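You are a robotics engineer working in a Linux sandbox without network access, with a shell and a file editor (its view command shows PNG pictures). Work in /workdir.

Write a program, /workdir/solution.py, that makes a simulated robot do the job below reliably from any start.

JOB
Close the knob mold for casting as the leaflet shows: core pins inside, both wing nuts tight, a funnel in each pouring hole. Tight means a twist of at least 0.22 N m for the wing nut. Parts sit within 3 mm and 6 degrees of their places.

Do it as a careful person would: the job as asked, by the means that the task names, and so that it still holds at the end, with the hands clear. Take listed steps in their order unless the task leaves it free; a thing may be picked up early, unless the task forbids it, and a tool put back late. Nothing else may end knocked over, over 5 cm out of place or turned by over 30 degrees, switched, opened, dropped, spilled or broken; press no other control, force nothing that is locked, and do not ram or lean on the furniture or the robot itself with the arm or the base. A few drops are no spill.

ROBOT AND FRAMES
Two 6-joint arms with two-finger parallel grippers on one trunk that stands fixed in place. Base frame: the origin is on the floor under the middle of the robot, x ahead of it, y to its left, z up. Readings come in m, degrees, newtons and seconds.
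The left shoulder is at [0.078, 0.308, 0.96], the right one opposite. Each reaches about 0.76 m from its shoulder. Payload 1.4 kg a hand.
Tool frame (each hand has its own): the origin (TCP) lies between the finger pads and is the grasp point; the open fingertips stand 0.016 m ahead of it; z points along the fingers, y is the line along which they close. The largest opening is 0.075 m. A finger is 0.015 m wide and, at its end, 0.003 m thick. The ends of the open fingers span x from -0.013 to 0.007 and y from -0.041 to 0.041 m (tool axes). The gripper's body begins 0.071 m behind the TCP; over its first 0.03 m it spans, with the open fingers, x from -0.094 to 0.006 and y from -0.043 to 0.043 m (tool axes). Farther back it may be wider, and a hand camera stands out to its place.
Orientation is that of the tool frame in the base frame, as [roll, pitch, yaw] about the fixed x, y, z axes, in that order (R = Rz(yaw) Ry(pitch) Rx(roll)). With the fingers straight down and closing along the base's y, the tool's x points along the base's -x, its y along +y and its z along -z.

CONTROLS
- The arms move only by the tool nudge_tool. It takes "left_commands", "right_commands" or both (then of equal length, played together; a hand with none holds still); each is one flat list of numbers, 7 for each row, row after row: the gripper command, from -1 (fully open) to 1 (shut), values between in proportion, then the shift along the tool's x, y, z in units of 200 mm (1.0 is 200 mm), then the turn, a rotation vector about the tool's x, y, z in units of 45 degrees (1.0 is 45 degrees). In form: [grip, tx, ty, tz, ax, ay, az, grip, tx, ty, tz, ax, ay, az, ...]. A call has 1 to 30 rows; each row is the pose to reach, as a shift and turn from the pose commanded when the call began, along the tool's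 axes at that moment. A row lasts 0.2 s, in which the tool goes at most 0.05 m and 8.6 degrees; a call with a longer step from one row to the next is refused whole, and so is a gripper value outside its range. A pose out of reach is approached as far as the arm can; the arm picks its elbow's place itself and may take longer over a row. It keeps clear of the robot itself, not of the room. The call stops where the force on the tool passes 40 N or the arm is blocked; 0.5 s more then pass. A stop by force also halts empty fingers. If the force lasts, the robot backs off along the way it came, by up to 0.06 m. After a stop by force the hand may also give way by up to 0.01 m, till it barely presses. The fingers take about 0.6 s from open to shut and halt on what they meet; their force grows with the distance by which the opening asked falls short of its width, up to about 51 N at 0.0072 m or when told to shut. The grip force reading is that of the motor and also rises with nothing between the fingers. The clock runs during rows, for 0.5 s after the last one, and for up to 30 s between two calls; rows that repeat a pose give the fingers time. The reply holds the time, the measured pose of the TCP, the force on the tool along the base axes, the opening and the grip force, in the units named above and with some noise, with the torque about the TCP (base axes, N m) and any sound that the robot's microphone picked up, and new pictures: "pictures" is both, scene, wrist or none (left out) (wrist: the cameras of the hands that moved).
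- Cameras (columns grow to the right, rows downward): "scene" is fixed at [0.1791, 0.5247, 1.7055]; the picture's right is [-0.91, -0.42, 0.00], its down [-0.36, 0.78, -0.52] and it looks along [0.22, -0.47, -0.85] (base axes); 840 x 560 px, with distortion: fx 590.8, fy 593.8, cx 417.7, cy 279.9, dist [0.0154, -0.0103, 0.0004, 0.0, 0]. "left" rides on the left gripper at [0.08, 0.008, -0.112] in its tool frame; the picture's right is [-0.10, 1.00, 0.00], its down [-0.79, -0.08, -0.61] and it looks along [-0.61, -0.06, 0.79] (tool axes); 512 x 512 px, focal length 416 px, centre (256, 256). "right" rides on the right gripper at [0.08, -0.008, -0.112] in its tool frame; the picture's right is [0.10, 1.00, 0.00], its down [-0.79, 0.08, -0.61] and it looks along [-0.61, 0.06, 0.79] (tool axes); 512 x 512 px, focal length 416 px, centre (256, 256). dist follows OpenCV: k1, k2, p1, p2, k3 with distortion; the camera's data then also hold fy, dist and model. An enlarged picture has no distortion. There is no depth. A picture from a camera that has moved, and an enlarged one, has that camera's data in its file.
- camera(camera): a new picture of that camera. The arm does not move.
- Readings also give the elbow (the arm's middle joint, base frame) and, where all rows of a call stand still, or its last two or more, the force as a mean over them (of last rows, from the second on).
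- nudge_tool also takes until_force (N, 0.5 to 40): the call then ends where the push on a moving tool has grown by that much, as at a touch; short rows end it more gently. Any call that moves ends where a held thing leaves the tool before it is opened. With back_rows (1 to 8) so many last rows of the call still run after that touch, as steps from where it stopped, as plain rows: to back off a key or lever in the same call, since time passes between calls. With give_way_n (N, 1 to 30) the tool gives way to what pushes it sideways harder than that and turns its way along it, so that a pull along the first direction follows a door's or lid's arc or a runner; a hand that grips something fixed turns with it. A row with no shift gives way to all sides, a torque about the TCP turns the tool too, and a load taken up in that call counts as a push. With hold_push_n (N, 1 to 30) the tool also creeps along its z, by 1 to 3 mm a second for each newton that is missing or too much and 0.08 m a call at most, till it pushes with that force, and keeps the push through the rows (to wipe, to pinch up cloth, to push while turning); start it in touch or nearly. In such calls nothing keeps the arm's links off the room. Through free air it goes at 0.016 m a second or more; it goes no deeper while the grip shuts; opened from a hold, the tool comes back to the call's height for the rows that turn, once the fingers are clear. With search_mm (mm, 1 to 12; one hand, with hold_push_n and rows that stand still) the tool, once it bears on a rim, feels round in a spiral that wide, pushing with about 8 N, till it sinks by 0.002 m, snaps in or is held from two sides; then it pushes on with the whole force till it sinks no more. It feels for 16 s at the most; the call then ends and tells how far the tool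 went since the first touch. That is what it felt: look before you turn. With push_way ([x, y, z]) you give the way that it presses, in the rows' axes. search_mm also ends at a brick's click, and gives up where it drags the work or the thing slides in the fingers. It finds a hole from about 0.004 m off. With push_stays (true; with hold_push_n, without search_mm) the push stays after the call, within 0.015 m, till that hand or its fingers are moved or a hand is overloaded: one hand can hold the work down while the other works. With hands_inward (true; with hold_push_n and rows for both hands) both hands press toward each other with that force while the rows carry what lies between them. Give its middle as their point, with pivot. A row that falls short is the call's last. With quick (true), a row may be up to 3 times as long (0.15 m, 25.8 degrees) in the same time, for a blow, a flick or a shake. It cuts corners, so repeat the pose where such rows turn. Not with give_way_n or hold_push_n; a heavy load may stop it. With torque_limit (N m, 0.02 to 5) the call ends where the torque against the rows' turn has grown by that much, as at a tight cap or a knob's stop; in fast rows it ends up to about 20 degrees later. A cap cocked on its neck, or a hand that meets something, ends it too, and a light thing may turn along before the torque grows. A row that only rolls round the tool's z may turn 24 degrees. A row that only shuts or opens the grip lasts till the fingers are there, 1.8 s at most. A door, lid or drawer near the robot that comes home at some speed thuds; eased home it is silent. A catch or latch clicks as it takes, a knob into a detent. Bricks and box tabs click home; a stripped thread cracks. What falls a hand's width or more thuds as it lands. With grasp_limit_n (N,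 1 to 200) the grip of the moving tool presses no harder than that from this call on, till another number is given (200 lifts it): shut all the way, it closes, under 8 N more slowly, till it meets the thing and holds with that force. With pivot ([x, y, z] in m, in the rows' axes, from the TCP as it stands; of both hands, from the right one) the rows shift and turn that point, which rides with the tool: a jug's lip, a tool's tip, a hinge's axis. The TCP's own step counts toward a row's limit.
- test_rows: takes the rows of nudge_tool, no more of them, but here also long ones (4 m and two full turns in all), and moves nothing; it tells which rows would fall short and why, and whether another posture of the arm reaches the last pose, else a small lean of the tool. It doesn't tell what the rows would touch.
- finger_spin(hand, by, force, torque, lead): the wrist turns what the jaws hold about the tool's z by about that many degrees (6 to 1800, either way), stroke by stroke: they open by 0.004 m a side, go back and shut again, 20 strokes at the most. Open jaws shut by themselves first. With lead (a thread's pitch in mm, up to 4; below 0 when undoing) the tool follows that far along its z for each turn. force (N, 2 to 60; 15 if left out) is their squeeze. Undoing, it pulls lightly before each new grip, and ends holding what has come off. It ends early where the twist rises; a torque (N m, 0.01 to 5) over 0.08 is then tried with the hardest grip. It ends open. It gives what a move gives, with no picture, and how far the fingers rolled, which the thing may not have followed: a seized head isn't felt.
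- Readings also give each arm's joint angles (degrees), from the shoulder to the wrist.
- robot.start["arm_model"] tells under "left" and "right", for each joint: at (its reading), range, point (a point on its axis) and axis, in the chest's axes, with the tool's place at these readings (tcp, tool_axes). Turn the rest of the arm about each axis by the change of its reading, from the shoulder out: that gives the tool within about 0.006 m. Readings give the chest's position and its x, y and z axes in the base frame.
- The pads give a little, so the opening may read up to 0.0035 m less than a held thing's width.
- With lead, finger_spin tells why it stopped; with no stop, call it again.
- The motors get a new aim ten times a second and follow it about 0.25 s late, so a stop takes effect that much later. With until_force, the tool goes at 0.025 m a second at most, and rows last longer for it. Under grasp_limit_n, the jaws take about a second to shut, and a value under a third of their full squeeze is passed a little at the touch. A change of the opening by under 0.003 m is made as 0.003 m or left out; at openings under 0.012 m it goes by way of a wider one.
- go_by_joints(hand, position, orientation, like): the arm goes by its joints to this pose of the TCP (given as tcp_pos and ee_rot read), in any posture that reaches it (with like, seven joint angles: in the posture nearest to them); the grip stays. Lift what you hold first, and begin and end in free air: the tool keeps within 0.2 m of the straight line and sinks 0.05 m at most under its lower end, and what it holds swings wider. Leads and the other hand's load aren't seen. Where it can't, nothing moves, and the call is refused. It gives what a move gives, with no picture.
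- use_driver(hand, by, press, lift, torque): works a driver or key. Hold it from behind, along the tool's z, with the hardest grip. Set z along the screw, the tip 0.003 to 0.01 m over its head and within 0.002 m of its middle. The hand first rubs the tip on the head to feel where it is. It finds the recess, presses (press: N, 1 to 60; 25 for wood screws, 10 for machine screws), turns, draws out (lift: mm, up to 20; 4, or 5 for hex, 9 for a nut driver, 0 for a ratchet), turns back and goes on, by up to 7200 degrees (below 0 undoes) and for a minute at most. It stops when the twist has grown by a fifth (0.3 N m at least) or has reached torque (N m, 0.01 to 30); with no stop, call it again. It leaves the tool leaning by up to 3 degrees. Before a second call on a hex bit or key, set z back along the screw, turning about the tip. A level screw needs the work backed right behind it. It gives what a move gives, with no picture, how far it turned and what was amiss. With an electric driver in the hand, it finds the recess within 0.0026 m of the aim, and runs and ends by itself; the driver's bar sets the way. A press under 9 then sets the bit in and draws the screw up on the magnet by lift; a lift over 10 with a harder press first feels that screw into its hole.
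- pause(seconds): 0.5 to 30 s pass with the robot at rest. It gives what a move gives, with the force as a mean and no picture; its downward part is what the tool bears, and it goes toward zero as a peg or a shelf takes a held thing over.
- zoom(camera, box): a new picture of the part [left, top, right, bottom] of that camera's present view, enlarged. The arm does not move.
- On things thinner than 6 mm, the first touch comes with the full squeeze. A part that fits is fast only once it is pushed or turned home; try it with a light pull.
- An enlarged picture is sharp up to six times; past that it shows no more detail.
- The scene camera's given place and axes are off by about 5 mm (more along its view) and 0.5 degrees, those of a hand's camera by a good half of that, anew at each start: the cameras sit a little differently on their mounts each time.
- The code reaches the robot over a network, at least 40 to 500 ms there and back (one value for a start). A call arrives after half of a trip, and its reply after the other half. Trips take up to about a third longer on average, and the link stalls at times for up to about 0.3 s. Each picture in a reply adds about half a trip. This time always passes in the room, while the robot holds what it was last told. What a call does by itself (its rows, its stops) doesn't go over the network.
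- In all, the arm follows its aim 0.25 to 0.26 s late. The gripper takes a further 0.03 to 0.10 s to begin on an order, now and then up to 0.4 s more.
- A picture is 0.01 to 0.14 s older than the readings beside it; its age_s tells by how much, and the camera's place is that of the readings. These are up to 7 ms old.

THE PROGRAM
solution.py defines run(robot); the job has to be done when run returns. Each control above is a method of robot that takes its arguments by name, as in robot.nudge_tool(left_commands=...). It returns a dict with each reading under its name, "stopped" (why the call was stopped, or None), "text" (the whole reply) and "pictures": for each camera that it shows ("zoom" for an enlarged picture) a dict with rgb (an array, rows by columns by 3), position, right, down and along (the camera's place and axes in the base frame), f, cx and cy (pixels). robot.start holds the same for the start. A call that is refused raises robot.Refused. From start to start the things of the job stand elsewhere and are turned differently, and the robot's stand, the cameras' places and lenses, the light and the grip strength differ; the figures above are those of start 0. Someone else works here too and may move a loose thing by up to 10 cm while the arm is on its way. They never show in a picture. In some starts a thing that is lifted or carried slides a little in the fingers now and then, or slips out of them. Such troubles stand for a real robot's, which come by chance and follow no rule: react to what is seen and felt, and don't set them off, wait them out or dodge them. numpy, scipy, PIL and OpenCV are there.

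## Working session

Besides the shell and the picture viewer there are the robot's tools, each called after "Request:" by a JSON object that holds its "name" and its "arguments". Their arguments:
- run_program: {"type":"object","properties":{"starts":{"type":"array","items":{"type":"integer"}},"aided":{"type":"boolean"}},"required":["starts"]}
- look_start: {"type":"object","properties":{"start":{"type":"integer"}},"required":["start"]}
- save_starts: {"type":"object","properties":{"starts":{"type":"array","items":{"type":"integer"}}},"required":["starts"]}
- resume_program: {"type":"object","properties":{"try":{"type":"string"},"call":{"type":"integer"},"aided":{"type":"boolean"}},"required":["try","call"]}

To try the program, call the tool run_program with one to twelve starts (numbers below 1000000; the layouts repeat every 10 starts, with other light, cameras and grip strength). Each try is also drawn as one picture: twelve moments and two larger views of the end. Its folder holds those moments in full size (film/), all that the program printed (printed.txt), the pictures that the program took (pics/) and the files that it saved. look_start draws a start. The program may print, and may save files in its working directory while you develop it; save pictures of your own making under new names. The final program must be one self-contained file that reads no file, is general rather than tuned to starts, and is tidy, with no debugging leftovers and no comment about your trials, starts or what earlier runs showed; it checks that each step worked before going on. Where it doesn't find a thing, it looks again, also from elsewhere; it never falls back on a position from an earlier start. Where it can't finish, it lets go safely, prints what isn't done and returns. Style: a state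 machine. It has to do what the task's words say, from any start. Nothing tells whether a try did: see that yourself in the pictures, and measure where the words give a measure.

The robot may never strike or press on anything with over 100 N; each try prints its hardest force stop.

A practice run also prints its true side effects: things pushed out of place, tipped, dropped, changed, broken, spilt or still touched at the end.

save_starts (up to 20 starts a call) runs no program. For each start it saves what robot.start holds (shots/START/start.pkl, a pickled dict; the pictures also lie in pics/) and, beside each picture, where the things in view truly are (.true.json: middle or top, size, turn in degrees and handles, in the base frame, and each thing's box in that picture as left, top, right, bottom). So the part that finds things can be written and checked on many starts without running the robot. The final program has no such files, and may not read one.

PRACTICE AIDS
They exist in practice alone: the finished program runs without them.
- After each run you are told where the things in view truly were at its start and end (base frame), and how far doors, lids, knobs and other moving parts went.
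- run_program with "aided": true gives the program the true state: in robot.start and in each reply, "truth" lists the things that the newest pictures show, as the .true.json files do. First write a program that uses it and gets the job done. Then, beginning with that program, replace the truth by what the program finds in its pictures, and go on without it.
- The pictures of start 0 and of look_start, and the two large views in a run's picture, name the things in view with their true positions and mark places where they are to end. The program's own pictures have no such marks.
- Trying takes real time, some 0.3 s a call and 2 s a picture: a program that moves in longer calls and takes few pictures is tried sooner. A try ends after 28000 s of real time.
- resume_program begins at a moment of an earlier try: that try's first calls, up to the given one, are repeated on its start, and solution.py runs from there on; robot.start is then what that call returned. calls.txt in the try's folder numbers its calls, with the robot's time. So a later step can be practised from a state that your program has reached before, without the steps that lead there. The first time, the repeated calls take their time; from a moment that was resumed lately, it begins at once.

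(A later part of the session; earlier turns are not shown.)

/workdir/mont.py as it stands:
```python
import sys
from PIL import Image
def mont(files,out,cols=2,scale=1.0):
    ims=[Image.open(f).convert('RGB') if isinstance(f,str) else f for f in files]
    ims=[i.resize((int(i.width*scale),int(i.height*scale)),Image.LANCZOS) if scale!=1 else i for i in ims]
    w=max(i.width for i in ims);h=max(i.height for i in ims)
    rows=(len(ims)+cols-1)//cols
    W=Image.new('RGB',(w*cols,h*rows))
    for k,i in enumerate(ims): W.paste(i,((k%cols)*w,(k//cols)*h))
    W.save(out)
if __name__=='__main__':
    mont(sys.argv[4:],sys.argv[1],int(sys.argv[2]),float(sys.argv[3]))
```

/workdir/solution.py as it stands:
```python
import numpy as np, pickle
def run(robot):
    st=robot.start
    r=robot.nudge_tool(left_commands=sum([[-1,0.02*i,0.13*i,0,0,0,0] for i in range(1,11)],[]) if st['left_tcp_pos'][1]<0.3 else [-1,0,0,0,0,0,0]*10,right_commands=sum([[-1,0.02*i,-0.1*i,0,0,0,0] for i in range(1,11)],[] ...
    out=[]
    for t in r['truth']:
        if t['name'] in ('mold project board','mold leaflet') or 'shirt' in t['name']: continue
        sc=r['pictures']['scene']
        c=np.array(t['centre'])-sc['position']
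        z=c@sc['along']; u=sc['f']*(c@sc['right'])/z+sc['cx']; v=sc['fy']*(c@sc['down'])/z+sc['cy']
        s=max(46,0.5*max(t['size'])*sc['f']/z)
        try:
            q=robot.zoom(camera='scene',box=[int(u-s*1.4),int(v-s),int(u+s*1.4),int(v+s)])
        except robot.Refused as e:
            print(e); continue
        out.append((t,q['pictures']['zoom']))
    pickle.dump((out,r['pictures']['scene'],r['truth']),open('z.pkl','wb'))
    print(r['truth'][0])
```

View /workdir/v/z7.png

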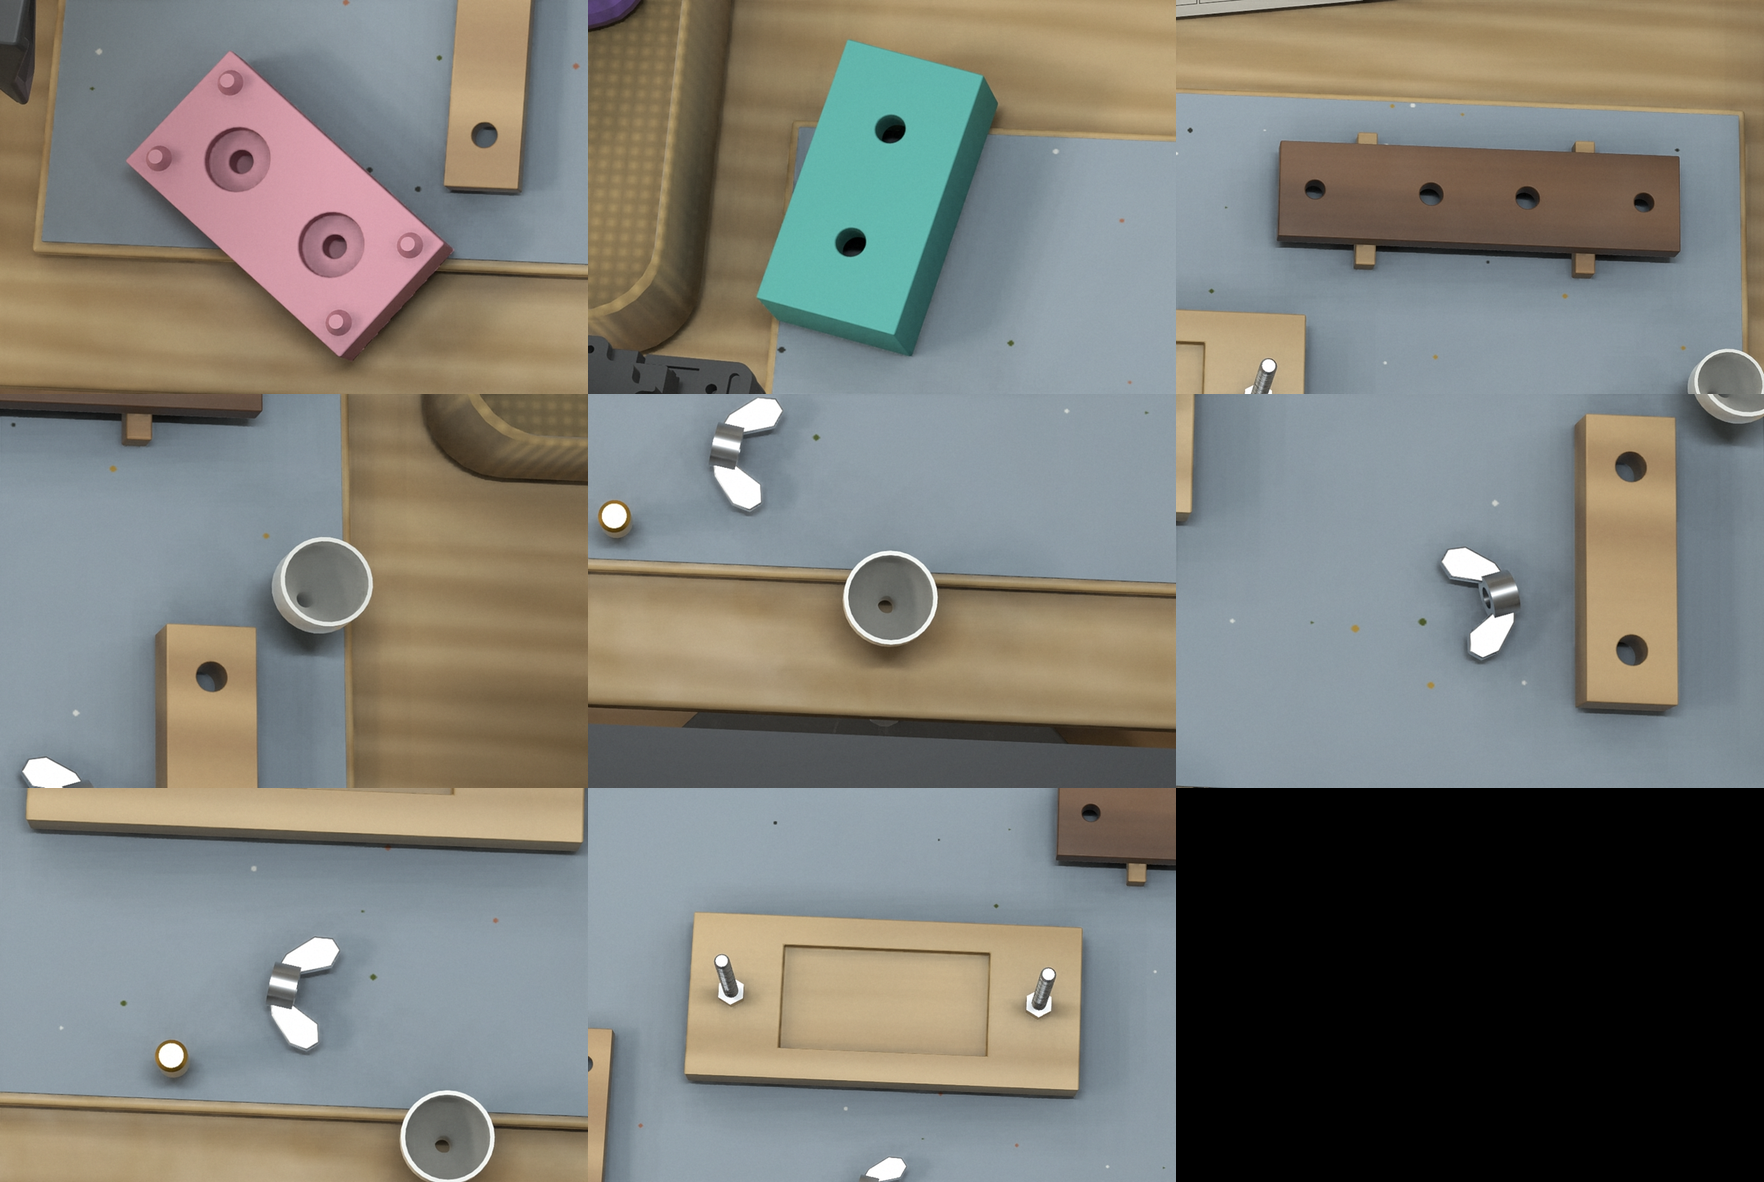

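View /workdir/v/z3.png

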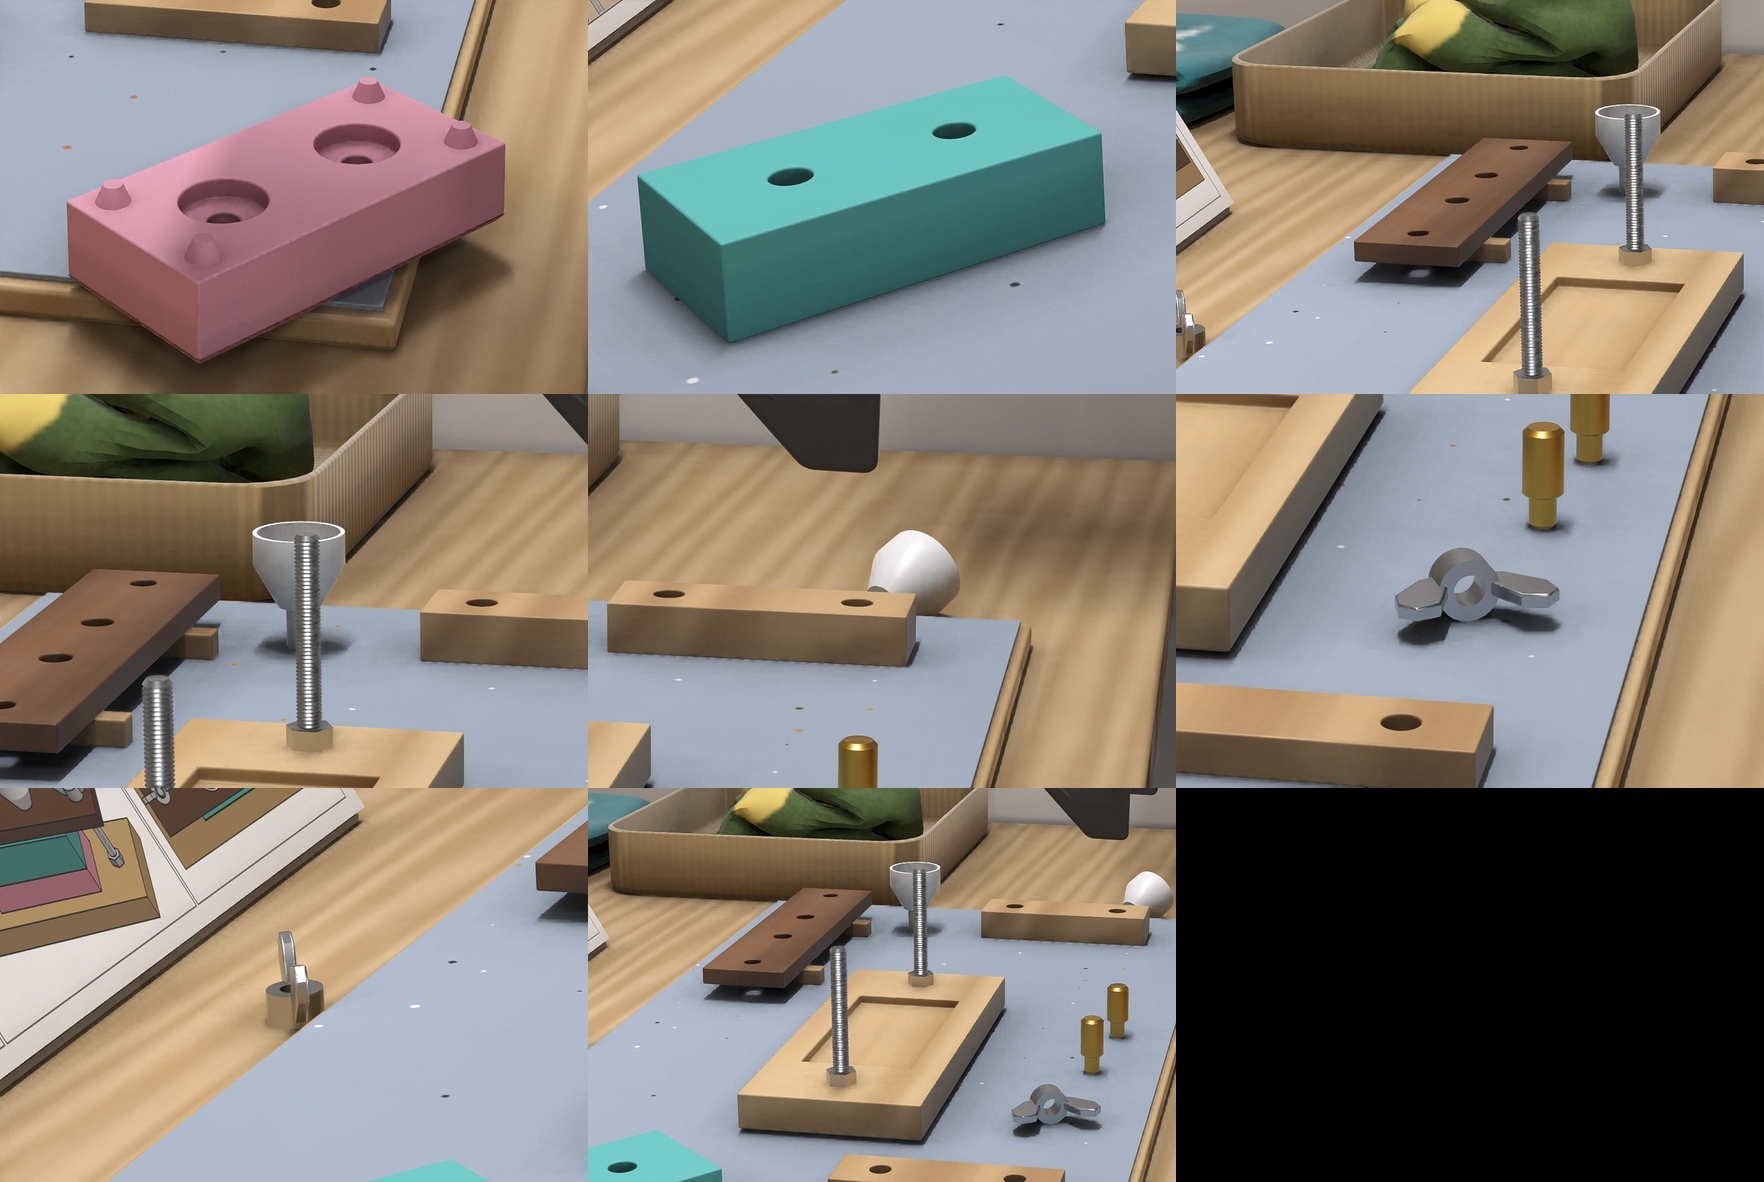

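```bash
cd /workdir; cat > src/a_geo.py <<'EOF'
import time

import cv2
import numpy as np
from scipy import ndimage
from scipy.spatial import ConvexHull
from scipy.spatial.transform import Rotation

MM = 1e-3
DEG = np.pi / 180
EX, EY, EZ = np.eye(3)


# ---------------------------------------------------------------- frames

def norm(v):
    return float(np.linalg.norm(v))


def unit(v):
    v = np.asarray(v, float)
    return v / np.maximum(np.linalg.norm(v, axis=-1, keepdims=True), 1e-12)


def rot(vector):
    return cv2.Rodrigues(np.asarray(vector, float))[0]


def rotvec(R):
    return Rotation.from_matrix(R).as_rotvec()


def frame(R=None, p=(0, 0, 0)):
    T = np.eye(4)
    if R is not None:
        T[:3, :3] = R
    T[:3, 3] = p
    return T


def shift(x=0.0, y=0.0, z=0.0):
    return frame(None, (x, y, z))


def turn(axis, angle):
    return frame(rot(np.asarray(axis, float) * angle))


def inv(T):
    return frame(T[:3, :3].T, -T[:3, :3].T @ T[:3, 3])


def apply(T, points):
    return np.asarray(points, float) @ T[:3, :3].T + T[:3, 3]


def moved(T, step):
    """T shifted by step[:3] and turned about its own origin by step[3:], both in the outer axes."""
    return frame(rot(step[3:]) @ T[:3, :3], T[:3, 3] + step[:3])


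def gap(A, B):
    """The step that takes B to A."""
    return np.r_[A[:3, 3] - B[:3, 3], rotvec(A[:3, :3] @ B[:3, :3].T)]


def raised(T, dz):
    return shift(z=dz) @ T


def heading(v):
    return float(np.arctan2(v[1], v[0]))


def wrap(angle, period=2 * np.pi):
    return (angle + period / 2) % period - period / 2


def tilt(T):
    return float(np.arccos(np.clip(T[2, 2], -1, 1)))


def aligning(a, b):
    """The smallest rotation that takes direction a to direction b."""
    axis = np.cross(a, b)
    return rot(unit(axis) * np.arctan2(norm(axis), np.dot(a, b)))


def levelled(T):
    return frame(aligning(T[:3, 2], EZ) @ T[:3, :3], T[:3, 3])
EOF
cat > src/b_shape.py <<'EOF'


# ---------------------------------------------------------------- shapes

class Hull:
    """A convex solid, as its corners and its bounding planes."""

    def __init__(self, corners):
        hull = ConvexHull(corners)
        self.corners = np.asarray(corners, float)[hull.vertices]
        self.planes = np.unique(np.round(hull.equations, 7), axis=0)
        self.centre = self.corners.mean(0)
        self.radius = float(np.linalg.norm(self.corners - self.centre, axis=1).max())

    def distance(self, points):
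        """A lower bound of each point's distance from the solid; below zero inside it."""
        return (points @ self.planes[:, :3].T + self.planes[:, 3]).max(-1)

    def hides(self, eye, points, grow):
        """Whether the solid, grown by a margin, lies between the eye and each point."""
        start = self.planes[:, :3] @ eye + self.planes[:, 3] - grow
        slope = (points - eye) @ self.planes[:, :3].T
        slope = np.where(np.abs(slope) < 1e-12, 1e-12, slope)
        t = -start / slope
        enter = np.where(slope < 0, t, 0).max(1)
        leave = np.where(slope > 0, t, 1).min(1)
        return enter < np.minimum(leave, 1)


class Shape:
    """What a camera can see of a thing (edges, outlines of round bodies) and the solids it is made of.

    All building methods take millimetres."""

    def __init__(self, spacing=2.0):
        self.spacing = spacing
        self.edges = np.zeros((0, 13))    # point, tangent, normals of the two faces, weight
        self.cones = []
        self.hulls = []

    def _add(self, points, tangents, first, second, weight):
        columns = np.broadcast_arrays(points * MM, unit(tangents), unit(first), unit(second))
        self.edges = np.vstack([self.edges, np.c_[np.hstack(columns), np.full(len(points), weight)]])

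    def line(self, a, b, first, second, weight=1.0):
        a, b = np.array(a, float), np.array(b, float)
        count = max(2, int(norm(b - a) / self.spacing))
        along = (np.arange(count)[:, None] + 0.5) / count
        self._add(a + along * (b - a), b - a, first, second, weight)
        return self

    def ring(self, x, y, z, radius, first=(0, 1), second=(0, 1), weight=1.0):
        """A level circle; the normals of its two faces are given as (outward, upward)."""
        count = max(20, int(2 * np.pi * radius / min(self.spacing, 1.5)))
        a = np.arange(count) * 2 * np.pi / count
        out = np.c_[np.cos(a), np.sin(a), 0 * a]
        self._add((x, y, z) + radius * out, np.cross(EZ, out), first[0] * out + first[1] * EZ,
                  second[0] * out + second[1] * EZ, weight)
        return self

    def solid(self, corners):
        self.hulls.append(Hull(np.asarray(corners, float) * MM))
        return self

    def prism(self, outline, low, high, foot=0.5, weight=1.0):
        """An upright prism over a convex, counter-clockwise outline."""
        outline = np.array(outline, float)
        sides = np.roll(outline, -1, 0) - outline
        normals = np.c_[sides[:, 1], -sides[:, 0], np.zeros(len(sides))]
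        for i, (a, side) in enumerate(zip(outline, sides)):
            self.line((*a, high), (*(a + side), high), normals[i], EZ, weight)
            self.line((*a, low), (*a, high), normals[i], normals[i - 1], weight * 0.5)
            if foot:
                self.line((*a, low), (*(a + side), low), normals[i], -EZ, weight * foot)
        return self.solid([(*a, z) for a in outline for z in (low, high)])

    def box(self, length, width, low, high, x=0.0, y=0.0, foot=0.5, weight=1.0):
        signs = np.array([(-1, -1), (1, -1), (1, 1), (-1, 1)])
        return self.prism((x, y) + signs * (length / 2, width / 2), low, high, foot, weight)

    def lathe(self, profile, x=0.0, y=0.0, rings=None, weight=1.0):
        """A round body from its (radius, height) profile, bottom to top; rings weighs each circle."""
        profile = np.array(profile, float)
        steps = np.diff(profile, axis=0)
        normals = np.vstack([(0, -1), np.c_[steps[:, 1], -steps[:, 0]], (0, 1)])
        a = np.arange(16) * np.pi / 8
        for i, (r, z) in enumerate(profile):
            if rings is None or rings[i]:
                self.ring(x, y, z, r, normals[i], normals[i + 1], weight * (1 if rings is None else rings[i]))
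        for (r0, z0), (r1, z1) in zip(profile, profile[1:]):
            if z1 - z0 > 0.1:
                self.solid([(x + r * np.cos(t), y + r * np.sin(t), z) for t in a for r, z in ((r0, z0), (r1, z1))])
            if z1 - z0 > 2:
                count = max(2, int((z1 - z0) / min(self.spacing, 1.5)))
                self.cones.append((np.eye(4), np.array([x, y, r0, z0, r1, z1]) * MM, count, weight))
        return self

    def join(self, other, T):
        """Take in another shape that stands at T."""
        e = other.edges
        turned = [e[:, i:i + 3] @ T[:3, :3].T for i in (3, 6, 9)]
        self.edges = np.vstack([self.edges, np.c_[apply(T, e[:, :3]), np.hstack(turned), e[:, 12]]])
        self.cones += [(T @ F, *rest) for F, *rest in other.cones]
        self.hulls += [Hull(apply(T, hull.corners)) for hull in other.hulls]
        return self

    def corners(self):
        return np.vstack([hull.corners for hull in self.hulls])

    def hides(self, eye, points, grow):
        hidden = np.zeros(len(points), bool)
        rays = unit(points - eye)
        for hull in self.hulls:
            off = np.linalg.norm(np.cross(rays, hull.centre - eye), axis=1)
            near = (off < hull.radius + 2 * abs(grow)) & ~hidden
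            if near.any():
                hidden[near] = hull.hides(eye, points[near], grow)
        return hidden

    def contour(self, eye):
        """Points, tangents and weights of all the lines seen from a place in the shape's frame."""
        e = self.edges
        to_eye = unit(eye - e[:, :3])
        first, second = (e[:, 6:9] * to_eye).sum(1), (e[:, 9:12] * to_eye).sum(1)
        seen = np.maximum(first, second) > 0.08
        points, tangents, weights = [e[seen, :3]], [e[seen, 3:6]], [e[seen, 12]]
        for F, (x, y, r0, z0, r1, z1), count, weight in self.cones:
            local = apply(inv(F), eye) - (x, y, 0)
            reach = r0 + (r1 - r0) * (local[2] - z0) / (z1 - z0)
            if abs(reach) >= norm(local[:2]):
                continue
            along = (np.arange(count)[:, None] + 0.5) / count
            for sign in (1, -1):
                angle = heading(local) + sign * np.arccos(reach / norm(local[:2]))
                out = np.array([np.cos(angle), np.sin(angle), 0])
                a, b = apply(F, [(x, y, z0) + r0 * out, (x, y, z1) + r1 * out])
                points.append(a + along * (b - a))
                tangents.append(np.tile(unit(b - a), (count, 1)))
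                weights.append(np.full(count, weight))
        points, tangents, weights = np.vstack(points), np.vstack(tangents), np.concatenate(weights)
        seen = ~self.hides(eye, points + 0.3 * MM * unit(eye - points), -0.15 * MM)
        return points[seen], tangents[seen], weights[seen]
EOF
cat > dev.py <<'EOF'
"""dev helpers: load src modules into one namespace"""
import glob, json, pickle, os, sys
from PIL import Image
from mont import mont
for f in sorted(glob.glob('/workdir/src/[a-y]_*.py')):
    exec(compile(open(f).read(), f, 'exec'), globals())
np.set_printoptions(precision=2, suppress=True, linewidth=160)
def loadpic(path):
    d=json.load(open(path.replace('.png','.json'))); d['rgb']=np.array(Image.open(path).convert('RGB')); return d
def draw(view, items, img=None, scale=1, r=1):
    img=view.rgb.copy() if img is None else img
    if scale!=1 and img.shape[0]==view.rgb.shape[0]: img=cv2.resize(img,None,fx=scale,fy=scale,interpolation=cv2.INTER_CUBIC)
    for k,(shape,T) in enumerate(items):
        P=view.visible(shape,T)[0]
        if not len(P): continue
        uv=(view.project(apply(T,P))+0.5)*scale-0.5
        for u,v in uv: cv2.circle(img,(int(u*16),int(v*16)),int(16*r),[(255,0,0),(0,255,0),(255,255,0),(0,0,255),(255,0,255),(0,255,255)][k%6],-1,cv2.LINE_AA,4)
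    return img
def show(imgs,cols=2,scale=1.0,out='/workdir/v/a.png'):
    mont([Image.fromarray(i) for i in imgs],out,cols,scale)
def fmt(d): return np.r_[d[:3]/MM,d[3:]/DEG]
EOF
cat > src/d_view.py <<'EOF'


# ---------------------------------------------------------------- pictures and edge fitting

class View:
    """One picture, the pose of its camera, and the things known to stand in the way."""

    def __init__(self, picture, pose=None):
        self.rgb = np.ascontiguousarray(picture['rgb'][..., :3])
        self.f = np.array([picture['f'], picture.get('fy', picture['f'])], float)
        self.centre = np.array([picture['cx'], picture['cy']], float) - 0.5
        if picture.get('dist') is not None:
            K = np.array([[self.f[0], 0, self.centre[0]], [0, self.f[1], self.centre[1]], [0, 0, 1]])
            self.rgb = cv2.undistort(self.rgb, K, np.array(picture['dist'], float))
        if pose is None:
            U, _, V = np.linalg.svd(np.array([picture['right'], picture['down'], picture['along']], float).T)
            pose = frame(U @ V, picture['position'])
        self.pose = pose
        self.size = np.array(self.rgb.shape[1::-1])
        self.screens = []
        self._smooth = {}

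    def smooth(self, sigma):
        if sigma not in self._smooth:
            self._smooth[sigma] = cv2.GaussianBlur(self.rgb.astype(np.float32), (0, 0), sigma)
        return self._smooth[sigma]

    def local(self, points):
        return (np.asarray(points, float) - self.pose[:3, 3]) @ self.pose[:3, :3]

    def project(self, points):
        c = self.local(points)
        return c[..., :2] / np.maximum(c[..., 2:], 1e-3) * self.f + self.centre

    def ray(self, pixels):
        flat = (np.asarray(pixels, float) - self.centre) / self.f
        return np.concatenate([flat, np.ones_like(flat[..., :1])], -1) @ self.pose[:3, :3].T

    def on_level(self, pixels, z):
        ray = self.ray(pixels)
        return self.pose[:3, 3] + ray * (z - self.pose[2, 3]) / np.minimum(ray[..., 2:], -1e-3)

    def scale(self, point):
        """Pixels to the metre at a point."""
        return self.f[0] / max(self.local(point)[2], 0.02)

    def shows(self, points, own=None, border=3):
        """Which points lie in the picture with no known thing (but their own) in front of them."""
        pixels = self.project(points)
        seen = ((pixels > border) & (pixels < self.size - 1 - border)).all(1) & (self.local(points)[:, 2] > 0.02)
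        for name, shape, T, grow in self.screens:
            if name != own and seen.any():
                back = inv(T)
                seen[seen] = ~shape.hides(apply(back, self.pose[:3, 3]), apply(back, points[seen]), grow)
        return seen

    def visible(self, shape, T, own=None):
        points, tangents, weights = shape.contour(apply(inv(T), self.pose[:3, 3]))
        seen = self.shows(apply(T, points), own)
        return points[seen], tangents[seen], weights[seen]

    def normals(self, points, tangents):
        """The pixels of points on lines, and the lines' normals in the picture."""
        pixels = self.project(points)
        along = unit(self.project(points + 0.1 * MM * tangents) - pixels)
        return pixels, np.stack([-along[..., 1], along[..., 0]], -1)

    def sample(self, pixels, sigma):
        pixels = pixels.astype(np.float32)
        return cv2.remap(self.smooth(sigma), pixels[..., 0], pixels[..., 1], cv2.INTER_LINEAR,
                         borderMode=cv2.BORDER_REPLICATE)

    def steps(self, pixels, normals, reach):
        """How sharply the colour changes at each pixel's distance along the normals."""
        offsets = np.arange(-reach - 1, reach + 2, dtype=float)
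        across = np.c_[normals[:, 1], -normals[:, 0]]
        line = pixels[:, None] + offsets[None, :, None] * normals[:, None]
        colour = sum(self.sample(line + side * across[:, None], 0.8) for side in (-1.5, 0, 1.5)) / 3
        change = (colour[:, 2:] - colour[:, :-2]) / 2
        level = colour[:, 1:-1].mean(-1)
        return np.linalg.norm(change, axis=-1) * np.sqrt(128 / (level + 20))

    def edges_near(self, pixels, normals, reach):
        """For each pixel, the distance along its normal to the likeliest edge, and that edge's strength."""
        span = int(np.ceil(reach)) + 1
        strength = self.steps(pixels, normals, span)
        left, middle, right = strength[:, :-2], strength[:, 1:-1], strength[:, 2:]
        offsets = np.arange(-span + 1, span)
        merit = np.where((middle >= left) & (middle > right), middle / (middle + 2 * EDGE_STEP), 0)
        best = (merit * np.exp(-0.5 * (offsets / (0.8 * reach)) ** 2)).argmax(1)
        rows = np.arange(len(pixels))
        a, b, c = left[rows, best], middle[rows, best], right[rows, best]
        found = merit[rows, best] > 0
        fine = np.where(found, 0.5 * (a - c) / np.minimum(a - 2 * b + c, -1e-6), 0)
        return offsets[best] + fine, np.where(found, b, 0)


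EDGE_STEP = 4.0     # a colour step per pixel that counts as a fair edge


def edge_terms(view, shape, T, reach, own=None):
    """Misses (pixels) of the shape's lines at T, their slopes against a step of T, weights and strengths."""
    points, tangents, weights = view.visible(shape, T, own)
    if len(points) < 4:
        return np.zeros(0), np.zeros((0, 6)), np.zeros(0), np.zeros(0)
    world = apply(T, points)
    pixels, normals = view.normals(world, tangents @ T[:3, :3].T)
    miss, strength = view.edges_near(pixels, normals, reach)
    c = view.local(world)
    scaled = normals * view.f
    slope = np.c_[scaled / c[:, 2:], -(scaled * c[:, :2]).sum(1) / c[:, 2] ** 2] @ view.pose[:3, :3].T
    return miss, np.c_[slope, np.cross(world - T[:3, 3], slope)], weights, strength


def trust(miss, strength, reach):
    return strength ** 2 / (strength ** 2 + EDGE_STEP ** 2) / (1 + (miss / max(0.3 * reach, 0.6)) ** 2) ** 2


def spread(position, angle, axes=None):
    """A prior on a pose, from standard deviations in mm and degrees along the given axes."""
    sigma = np.r_[np.broadcast_to(position, 3) * MM, np.broadcast_to(angle, 3) * DEG]
    B = np.kron(np.eye(2), np.eye(3) if axes is None else axes)
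    return B @ np.diag(sigma ** -2.0) @ B.T


class Fit:
    """A pose fitted to edges: the share of its lines that were found, and how well each way is known."""

    def __init__(self, pose, support, count, information):
        self.pose, self.support, self.count, self.information = pose, support, count, information


def fit_pose(views, shape, start, prior, reach=3 * MM, own=None, expected=None):
    """Move a shape from its start until its lines lie on the pictures' edges."""
    T = start
    expected = start if expected is None else expected
    for stage in (1, 1, 0.7, 0.5, 0.35, 0.25, 0.15, 0, 0):
        rows = []
        for view in views:
            pixels = float(np.clip(stage * reach * view.scale(T[:3, 3]), 2.5, 60))
            miss, slope, weights, strength = edge_terms(view, shape, T, pixels, own)
            rows.append((miss, slope, weights, strength, np.full(len(miss), pixels)))
        miss, slope, weights, strength, pixels = (np.concatenate(column) for column in zip(*rows))
        if len(miss) < 8:
            return Fit(T, 0.0, len(miss), np.zeros((6, 6)))
        step = np.zeros(6)
        noise = np.maximum(0.3 * pixels, 1.0)
        for _ in range(3):
            left = (miss - slope @ step) / np.maximum(0.3 * pixels, 0.6)
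            w = weights * strength ** 2 / (strength ** 2 + EDGE_STEP ** 2) / (1 + left ** 2) ** 2 / noise ** 2
            information = slope.T @ (slope * w[:, None])
            step = np.linalg.solve(information + prior, slope.T @ (w * miss) + prior @ gap(expected, T))
        T = moved(T, step)
    found = (np.abs(miss - slope @ step) < 1.3) & (strength > 0.6 * EDGE_STEP)
    return Fit(T, float(weights[found].sum() / weights.sum()), len(miss), information)
EOF
cat > dims.py <<'EOF'
from dev import *
from scipy.optimize import least_squares
def base(p):
    s=Shape(3).box(210,90,0,p['h'])
    a,b,h=p['pl']/2,p['pw']/2,p['h']
    for (x0,y0,x1,y1) in ((-a,-b,a,-b),(a,-b,a,b),(a,b,-a,b),(-a,b,-a,-b)): s.line((x0,y0,h),(x1,y1,h),EZ,EZ)
    for sx in (-1,1):
        s.lathe([(p['sr'],h+6.5),(p['sr'],p['top']-1),(p['tr'],p['top'])],x=sx*p['sx'],rings=(0,0,1))
    return s
def pink(p):
    h=p['h']; s=Shape(2).box(110,56,p['z0'],h)
    for sx in (-1,1):
        s.ring(sx*p['cx'],0,h,p['cr'])
        s.ring(sx*p['cx'],0,h-p['cd'],p['hr'],weight=0)
        for sy in (-1,1): s.lathe([(p['k0'],h),(p['k1'],h+p['kh'])],x=sx*p['kx'],y=sy*p['ky'])
    return s
def teal(p):
    s=Shape(2).box(110,56,0,p['h'])
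    for sx in (-1,1): s.ring(sx*p['cx'],0,p['h'],p['cr'])
    return s
def plate(p):
    s=Shape(3).box(200,50,0,p['h'])
    for sx in (-1,1): s.ring(sx*p['cx'],0,p['h'],p['cr']).ring(sx*p['sx'],0,p['h'],p['sr'])
    return s
def pin(p):
    return Shape(1).lathe([(p['r0'],0),(p['r1'],1),(p['r1'],p['z1']),(p['r2'],p['z1']),(p['r2'],p['z2']),(p['r3'],30)],rings=(1,0,0,1,1,1))
def funnel(p):
    return Shape(1).lathe([(p['r0'],0),(p['r1'],1),(p['r1'],p['z1']),(p['r2'],p['z1']),(17,p['z2']),(17,45)],rings=(1,0,0,1,0.3,1)).ring(0,0,45,p['ri'])
M={'clamp base':(base,dict(h=16,pl=112,pw=58,sr=4,top=88,tr=3,sx=82)),
 'pink mold half':(pink,dict(h=23.5,z0=0,cx=24,cr=13,cd=7,hr=5,k0=5,k1=3,kh=5,kx=46,ky=20)),
 'teal mold half':(teal,dict(h=28,cx=24,cr=6)),
 'clamp plate':(plate,dict(h=10,cx=24,cr=6,sx=82,sr=5.2)),
 'core pin':(pin,dict(r0=3,r1=4,z1=10,r2=6,z2=28.5,r3=4.5)),
 'small funnel':(funnel,dict(r0=3.5,r1=4.5,z1=16,r2=7,z2=33,ri=15.5))}
data=[]
for s in (3,7):
    out,sc,tr=pickle.load(open(f'runs/005_start{s}/z.pkl','rb')); data+=out
tr6=eval(open('runs/002_start6/printed.txt').read().split('\n')[1])
for k,i in (('006',9),('009',0),('010',3),('010',5),('011',4),('005',1)): data.append((tr6[i],loadpic(f'runs/002_start6/pics/{k}_zoom.png')))
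def search(v,shape,T,rad=45):
    P,t,w=v.visible(shape,T)
    if len(P)<10: return T
    px,n=v.normals(apply(T,P),t@T[:3,:3].T)
    im=v.smooth(1.5); gx=cv2.Sobel(im,-1,1,0)/8; gy=cv2.Sobel(im,-1,0,1)/8
    best=(-1,)
    for du in range(-rad,rad+1,2):
        for dv in range(-rad,rad+1,2):
            u=np.clip((px[:,0]+du).astype(int),0,v.size[0]-1); vv=np.clip((px[:,1]+dv).astype(int),0,v.size[1]-1)
            g=np.linalg.norm(gx[vv,u]*n[:,:1]+gy[vv,u]*n[:,1:],axis=1); sc=(g/(g+4)).mean()
            if sc>best[0]: best=(sc,du,dv)
    return shift(*(v.pose[:3,:2]@np.array(best[1:])/v.scale(T[:3,3])))@T
imgs=[]
for name,(fn,p) in M.items():
    obs=[]
    for t,pic in data:
        if t['name']!=name or t['tilt']: continue
        v=View(pic); T=frame(rot(EZ*t['yaw']*DEG),(*t['centre'][:2],t['foot_top_z'][0]))
        T=search(v,fn(p),T); f=fit_pose([v],fn(p),T,spread(4,.7),1.5*MM)
        if f.support>0.35: obs.append([v,f.pose,T])
    keys=list(p); p0=dict(p)
    for it,reach in enumerate((8,6,5,4,3,3,2.5,2.5)):
        n=len(keys); N=n+6*len(obs); A=np.zeros((N,N)); b=np.zeros(N); sh=fn(p)
        sh2=[fn({**p,k:p[k]+1e-4}) for k in keys]
        for j,(v,T,T0) in enumerate(obs):
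            miss,J,w,st=edge_terms(v,sh,T,reach); P,t,_=v.visible(sh,T); px,nn=v.normals(apply(T,P),t@T[:3,:3].T)
            Jf=np.zeros((len(miss),N)); Jf[:,n+6*j:n+6*j+6]=J
            for i,s2 in enumerate(sh2):
                from scipy.spatial import cKDTree
                P2=v.visible(s2,T)[0]; d,ix=cKDTree(P2).query(P); ok=d<1e-6
                Jf[ok,i]=((v.project(apply(T,P2[ix]))-px)*nn).sum(1)[ok]/1e-4
            w=w*trust(miss,st,reach); A+=Jf.T@(Jf*w[:,None]); b+=Jf.T@(w*miss)
            pr=spread(4,.5); sl=slice(n+6*j,n+6*j+6); A[sl,sl]+=pr; b[sl]+=pr@gap(T0,T)
        A[:n,:n]+=np.eye(n)*1.0
        x=np.linalg.solve(A,b)
        for i,k in enumerate(keys): p[k]+=x[i]
        for j,o in enumerate(obs): o[1]=moved(o[1],x[n+6*j:n+6*j+6])
    print(name,len(obs),{k:round(float(x),2) for k,x in p.items()},[round(fit_pose([v],fn(p),T,spread(4,.7),.5*MM).support,2) for v,T,_ in obs])
    for v,T,_ in obs[:1]+obs[-1:]: imgs.append(draw(v,[(fn(p),T)],r=1.2))
show(imgs,4,0.55)
EOF
time python3 dims.py
```

```text
clamp base 3 {'h': 17.36, 'pl': 111.05, 'pw': 57.64, 'sr': 3.79, 'top': 89.06, 'tr': 2.96, 'sx': 82.17} [0.93, 0.9, 0.87]
pink mold half 3 {'h': 24.36, 'z0': 0.42, 'cx': 24.04, 'cr': 12.12, 'cd': 7.0, 'hr': 5.0, 'k0': 4.76, 'k1': 2.62, 'kh': 5.44, 'kx': 46.07, 'ky': 19.08} [0.86, 0.99, 0.9]
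teal mold half 3 {'h': 27.49, 'cx': 24.05, 'cr': 5.76} [0.98, 0.99, 0.98]
clamp plate 2 {'h': 9.93, 'cx': 24.08, 'cr': 5.84, 'sx': 82.17, 'sr': 4.9} [0.98, 0.95]
core pin 6 {'r0': 1.63, 'r1': 3.95, 'z1': 10.44, 'r2': 5.95, 'z2': 28.4, 'r3': 4.55} [0.97, 0.96, 0.95, 0.97, 0.98, 0.98]
small funnel 4 {'r0': 4.22, 'r1': 4.91, 'z1': 16.99, 'r2': 7.85, 'z2': 32.9, 'ri': 15.29} [0.9, 0.99, 0.99, 0.93]
real	0m24.586s
user	0m21.534s
sys	0m2.707s
```

View /workdir/v/a.png

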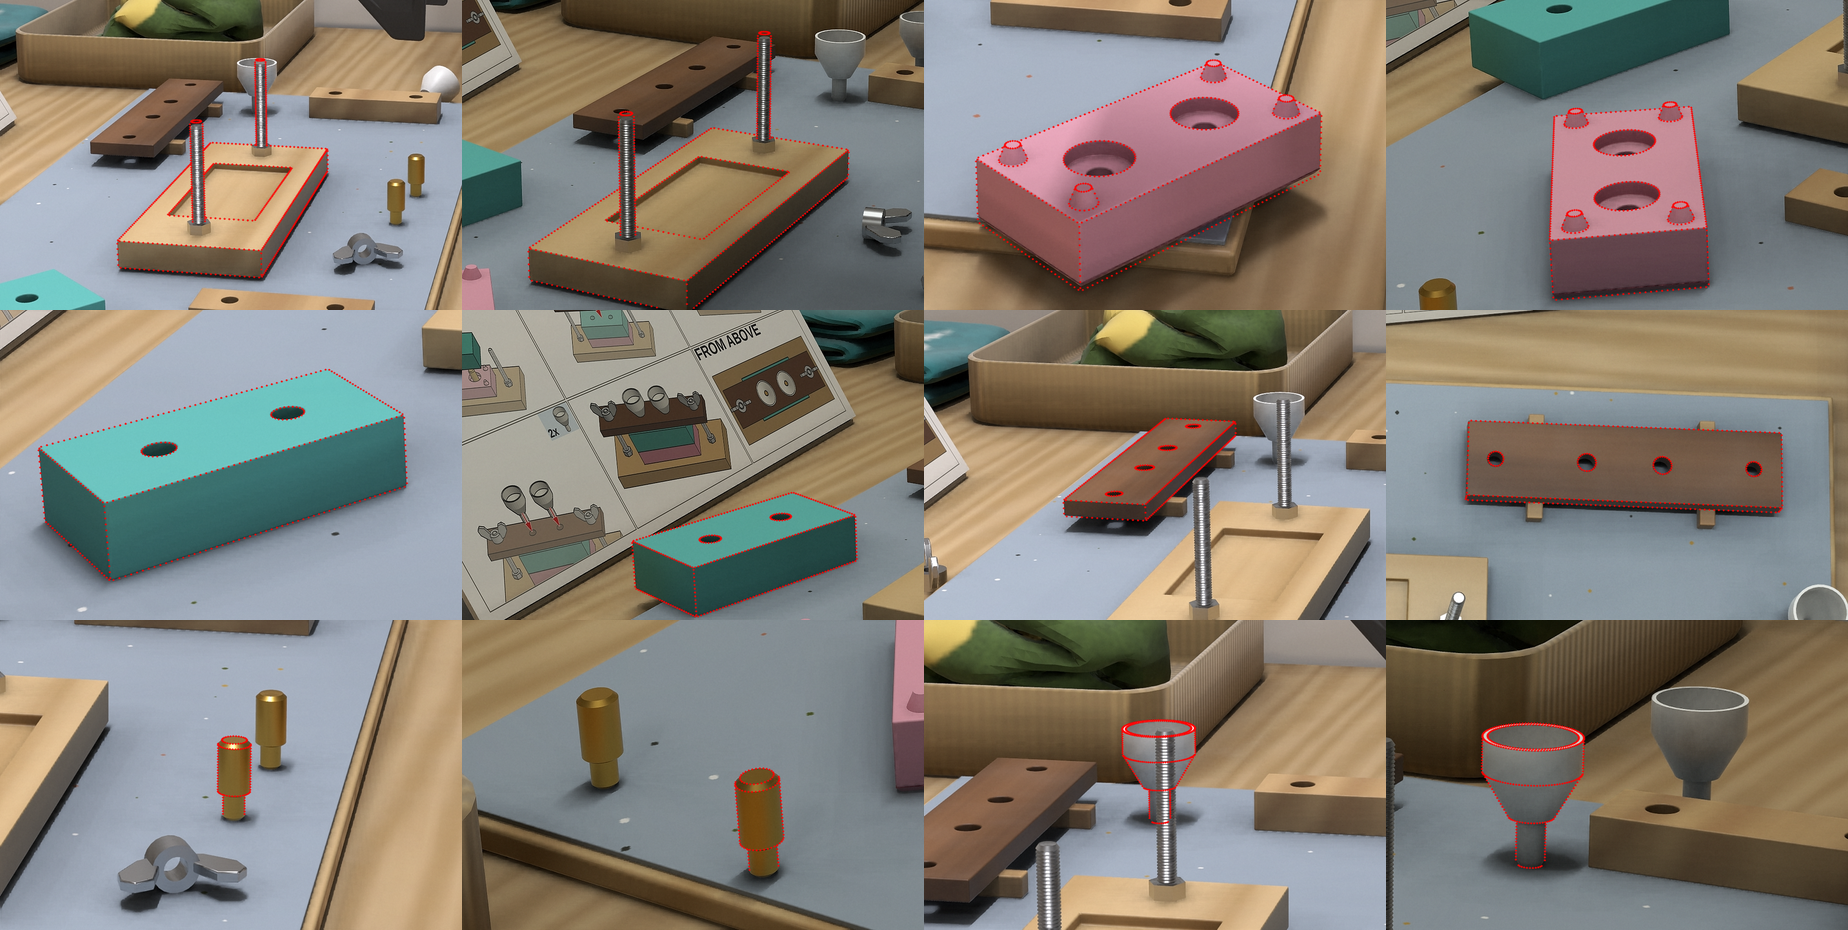

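```bash
cd /workdir
cat > t.py <<'EOF'
from dev import *
L=pickle.load(open('runs/003_start6/log.pkl','rb'))
st=pickle.load(open('shots/6/start.pkl','rb'))
m=st['arm_model']['left']
def fk(q):
    T=frame(np.array(m['tool_axes']).T,m['tcp'])
    for i in reversed(range(7)):
        if i==2: continue
        R=rot(np.array(m['axis'][i])*(q[i]-m['at'][i])*DEG); p=np.array(m['point'][i])
        T=frame(R,p-R@p)@T
    return shift(z=0.96)@T
for e in L[1:3]+L[-9:]:
    r=e['r'];T=frame(Rotation.from_euler('xyz',r['left_ee_rot'],degrees=True).as_matrix(),r['left_tcp_pos'])
    s=''
    if 'left' in e['pics']:
        p=e['pics']['left']; C=frame(np.array([p['right'],p['down'],p['along']]).T,p['position']); X=inv(T)@C; s=(X[:3,3]*1000,rotvec(X[:3,:3])/DEG)
    print(e['tag'],r['left_joint angles'],fmt(gap(fk(r['left_joint angles']),T)),s)
for s in (0,1,2,6,16):
  st=pickle.load(open(f'shots/{s}/start.pkl','rb'))
  for h in ('left','right'):
    m=st['arm_model'][h]; T=frame(np.array(m['tool_axes']).T,m['tcp']); P=np.array(m['point'])
    p=st['pictures'][h]; Tt=frame(Rotation.from_euler('xyz',st[h+'_ee_rot'],degrees=True).as_matrix(),st[h+'_tcp_pos']); X=inv(Tt)@frame(np.array([p['right'],p['down'],p['along']]).T,p['position'])
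    print(s,h,np.linalg.norm(np.diff(P,axis=0),axis=1)*1000,apply(inv(T),P[6])*1000,p['f'],X[:3,3]*1000,rotvec(X[:3,:3])/DEG, fmt(gap(shift(z=.96)@T,Tt))[:3])
EOF
python3 t.py
```

```text
A [15.9, 28.5, 0.0, 82.3, 69.3, 90.3, 15.9] [ 0.18  0.04  0.04 -0.08 -0.09  0.1 ] (array([  80.11,    8.54, -111.6 ]), array([-28.42, -31.38,  91.77]))
hold [15.9, 28.5, 0.0, 82.3, 69.3, 90.3, 15.9] [ 0.08  0.04  0.04 -0.08 -0.09  0.1 ] 
B0 [15.7, 37.0, 0.0, 69.2, 87.6, 86.7, 15.4] [-0.36  0.21 -0.08  0.06  0.07  0.05] (array([  80.  ,    8.56, -111.6 ]), array([-28.45, -31.29,  91.8 ]))
B1 [15.4, 33.1, 0.0, 87.2, 50.4, 92.2, 15.2] [-0.27 -0.21 -0.02 -0.03  0.05 -0.1 ] (array([  79.96,    8.58, -111.85]), array([-28.42, -31.38,  91.84]))
B2 [19.4, 33.0, 0.0, 88.1, 49.8, 93.1, -25.2] [ 0.27  0.25  0.35  0.06 -0.07  0.05] (array([  80.43,    8.34, -111.65]), array([-28.45, -31.31,  91.86]))
B3 [23.0, 28.7, 0.0, 96.0, 46.5, 93.9, -66.9] [ 0.28 -0.1   0.56 -0.09 -0.12  0.01] (array([  80.97,    7.67, -111.48]), array([-28.44, -31.39,  91.83]))
B4 [15.2, 22.4, 0.0, 104.3, 38.8, 73.9, -74.5] [ 0.21  0.28  0.53 -0.   -0.03  0.01] (array([  80.82,    7.65, -112.03]), array([-28.38, -31.42,  91.75]))
B5 [19.3, 8.3, 0.0, 122.0, 11.2, 102.2, 14.8] [-0.04 -0.08  0.11 -0.02  0.    0.03] (array([  79.85,    8.7 , -111.41]), array([-28.43, -31.35,  91.81]))
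B6 [11.7, 27.7, 0.0, 95.0, 46.7, 92.4, 55.9] [ 0.14 -0.01  0.03  0.07 -0.06 -0.06] (array([  79.86,    8.5 , -111.51]), array([-28.5 , -31.41,  91.87]))
B7 [-10.0, 38.3, 0.0, 80.4, 50.6, 88.6, -9.6] [-0.14 -0.04 -0.2   0.03  0.02  0.03] (array([  80.2 ,    8.43, -111.45]), array([-28.47, -31.35,  91.85]))
B8 [22.7, 29.8, 0.0, 106.7, 36.1, 97.1, 22.2] [-0.13 -0.12  0.09 -0.03 -0.03 -0.06] (array([  80.26,    8.69, -111.45]), array([-28.44, -31.4 ,  91.85]))
0 left [ 45.53   0.   264.05 252.23  83.88  52.96] [ -44.08    0.01 -131.  ] 415.8 [  80.      6.87 -111.8 ] [-28.42 -31.45  91.72] [ 0.  -0.1  0. ]
0 right [ 45.55   0.   264.03 252.3   83.83  53.01] [ -43.97    0.01 -131.01] 415.8 [  80.34   -8.56 -110.84] [-30.52 -27.85  81.11] [ 0.1 -0.1  0. ]
1 left [ 45.55   0.   263.97 252.23  83.92  52.88] [ -43.98    0.01 -131.04] 415.8 [  80.66    7.8  -111.75] [-28.45 -31.45  91.79] [0.2 0.  0. ]
1 right [ 45.54   0.   264.04 252.28  83.88  53.03] [ -44.01    0.08 -131.02] 415.8 [  80.76   -8.12 -111.03] [-30.65 -27.84  81.1 ] [ 0.  -0.2  0. ]
2 left [ 45.52   0.   264.01 252.17  83.87  53.07] [ -43.95    0.01 -130.93] 415.8 [  80.3     7.08 -111.57] [-28.44 -31.46  91.85] [ 0.1 -0.1  0.1]
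2 right [ 45.51   0.   264.01 252.22  83.82  53.01] [ -43.94   -0.04 -131.03] 415.8 [  80.85   -8.11 -111.17] [-30.5  -27.79  81.19] [0.  0.2 0. ]
6 left [ 45.54   0.   264.02 252.23  83.9   52.96] [ -44.05    0.03 -131.02] 415.8 [  80.3     8.82 -111.52] [-28.51 -31.35  91.87] [-0.1  0.   0. ]
6 right [ 45.53   0.   263.98 252.19  83.91  52.91] [ -44.08    0.02 -131.01] 415.8 [  79.57   -7.17 -110.75] [-30.55 -27.69  81.17] [ 0.  -0.1 -0.1]
16 left [ 45.5    0.   263.97 252.28  83.9   52.89] [ -44.01   -0.   -131.01] 415.8 [  80.07    8.64 -111.74] [-28.47 -31.34  91.66] [ 0.1 -0.1  0. ]
16 right [ 45.54   0.   264.02 252.25  83.81  53.07] [ -43.97   -0.01 -131.02] 415.8 [  79.57   -7.28 -111.2 ] [-30.64 -27.7   80.99] [ 0.1 -0.2  0.1]
```

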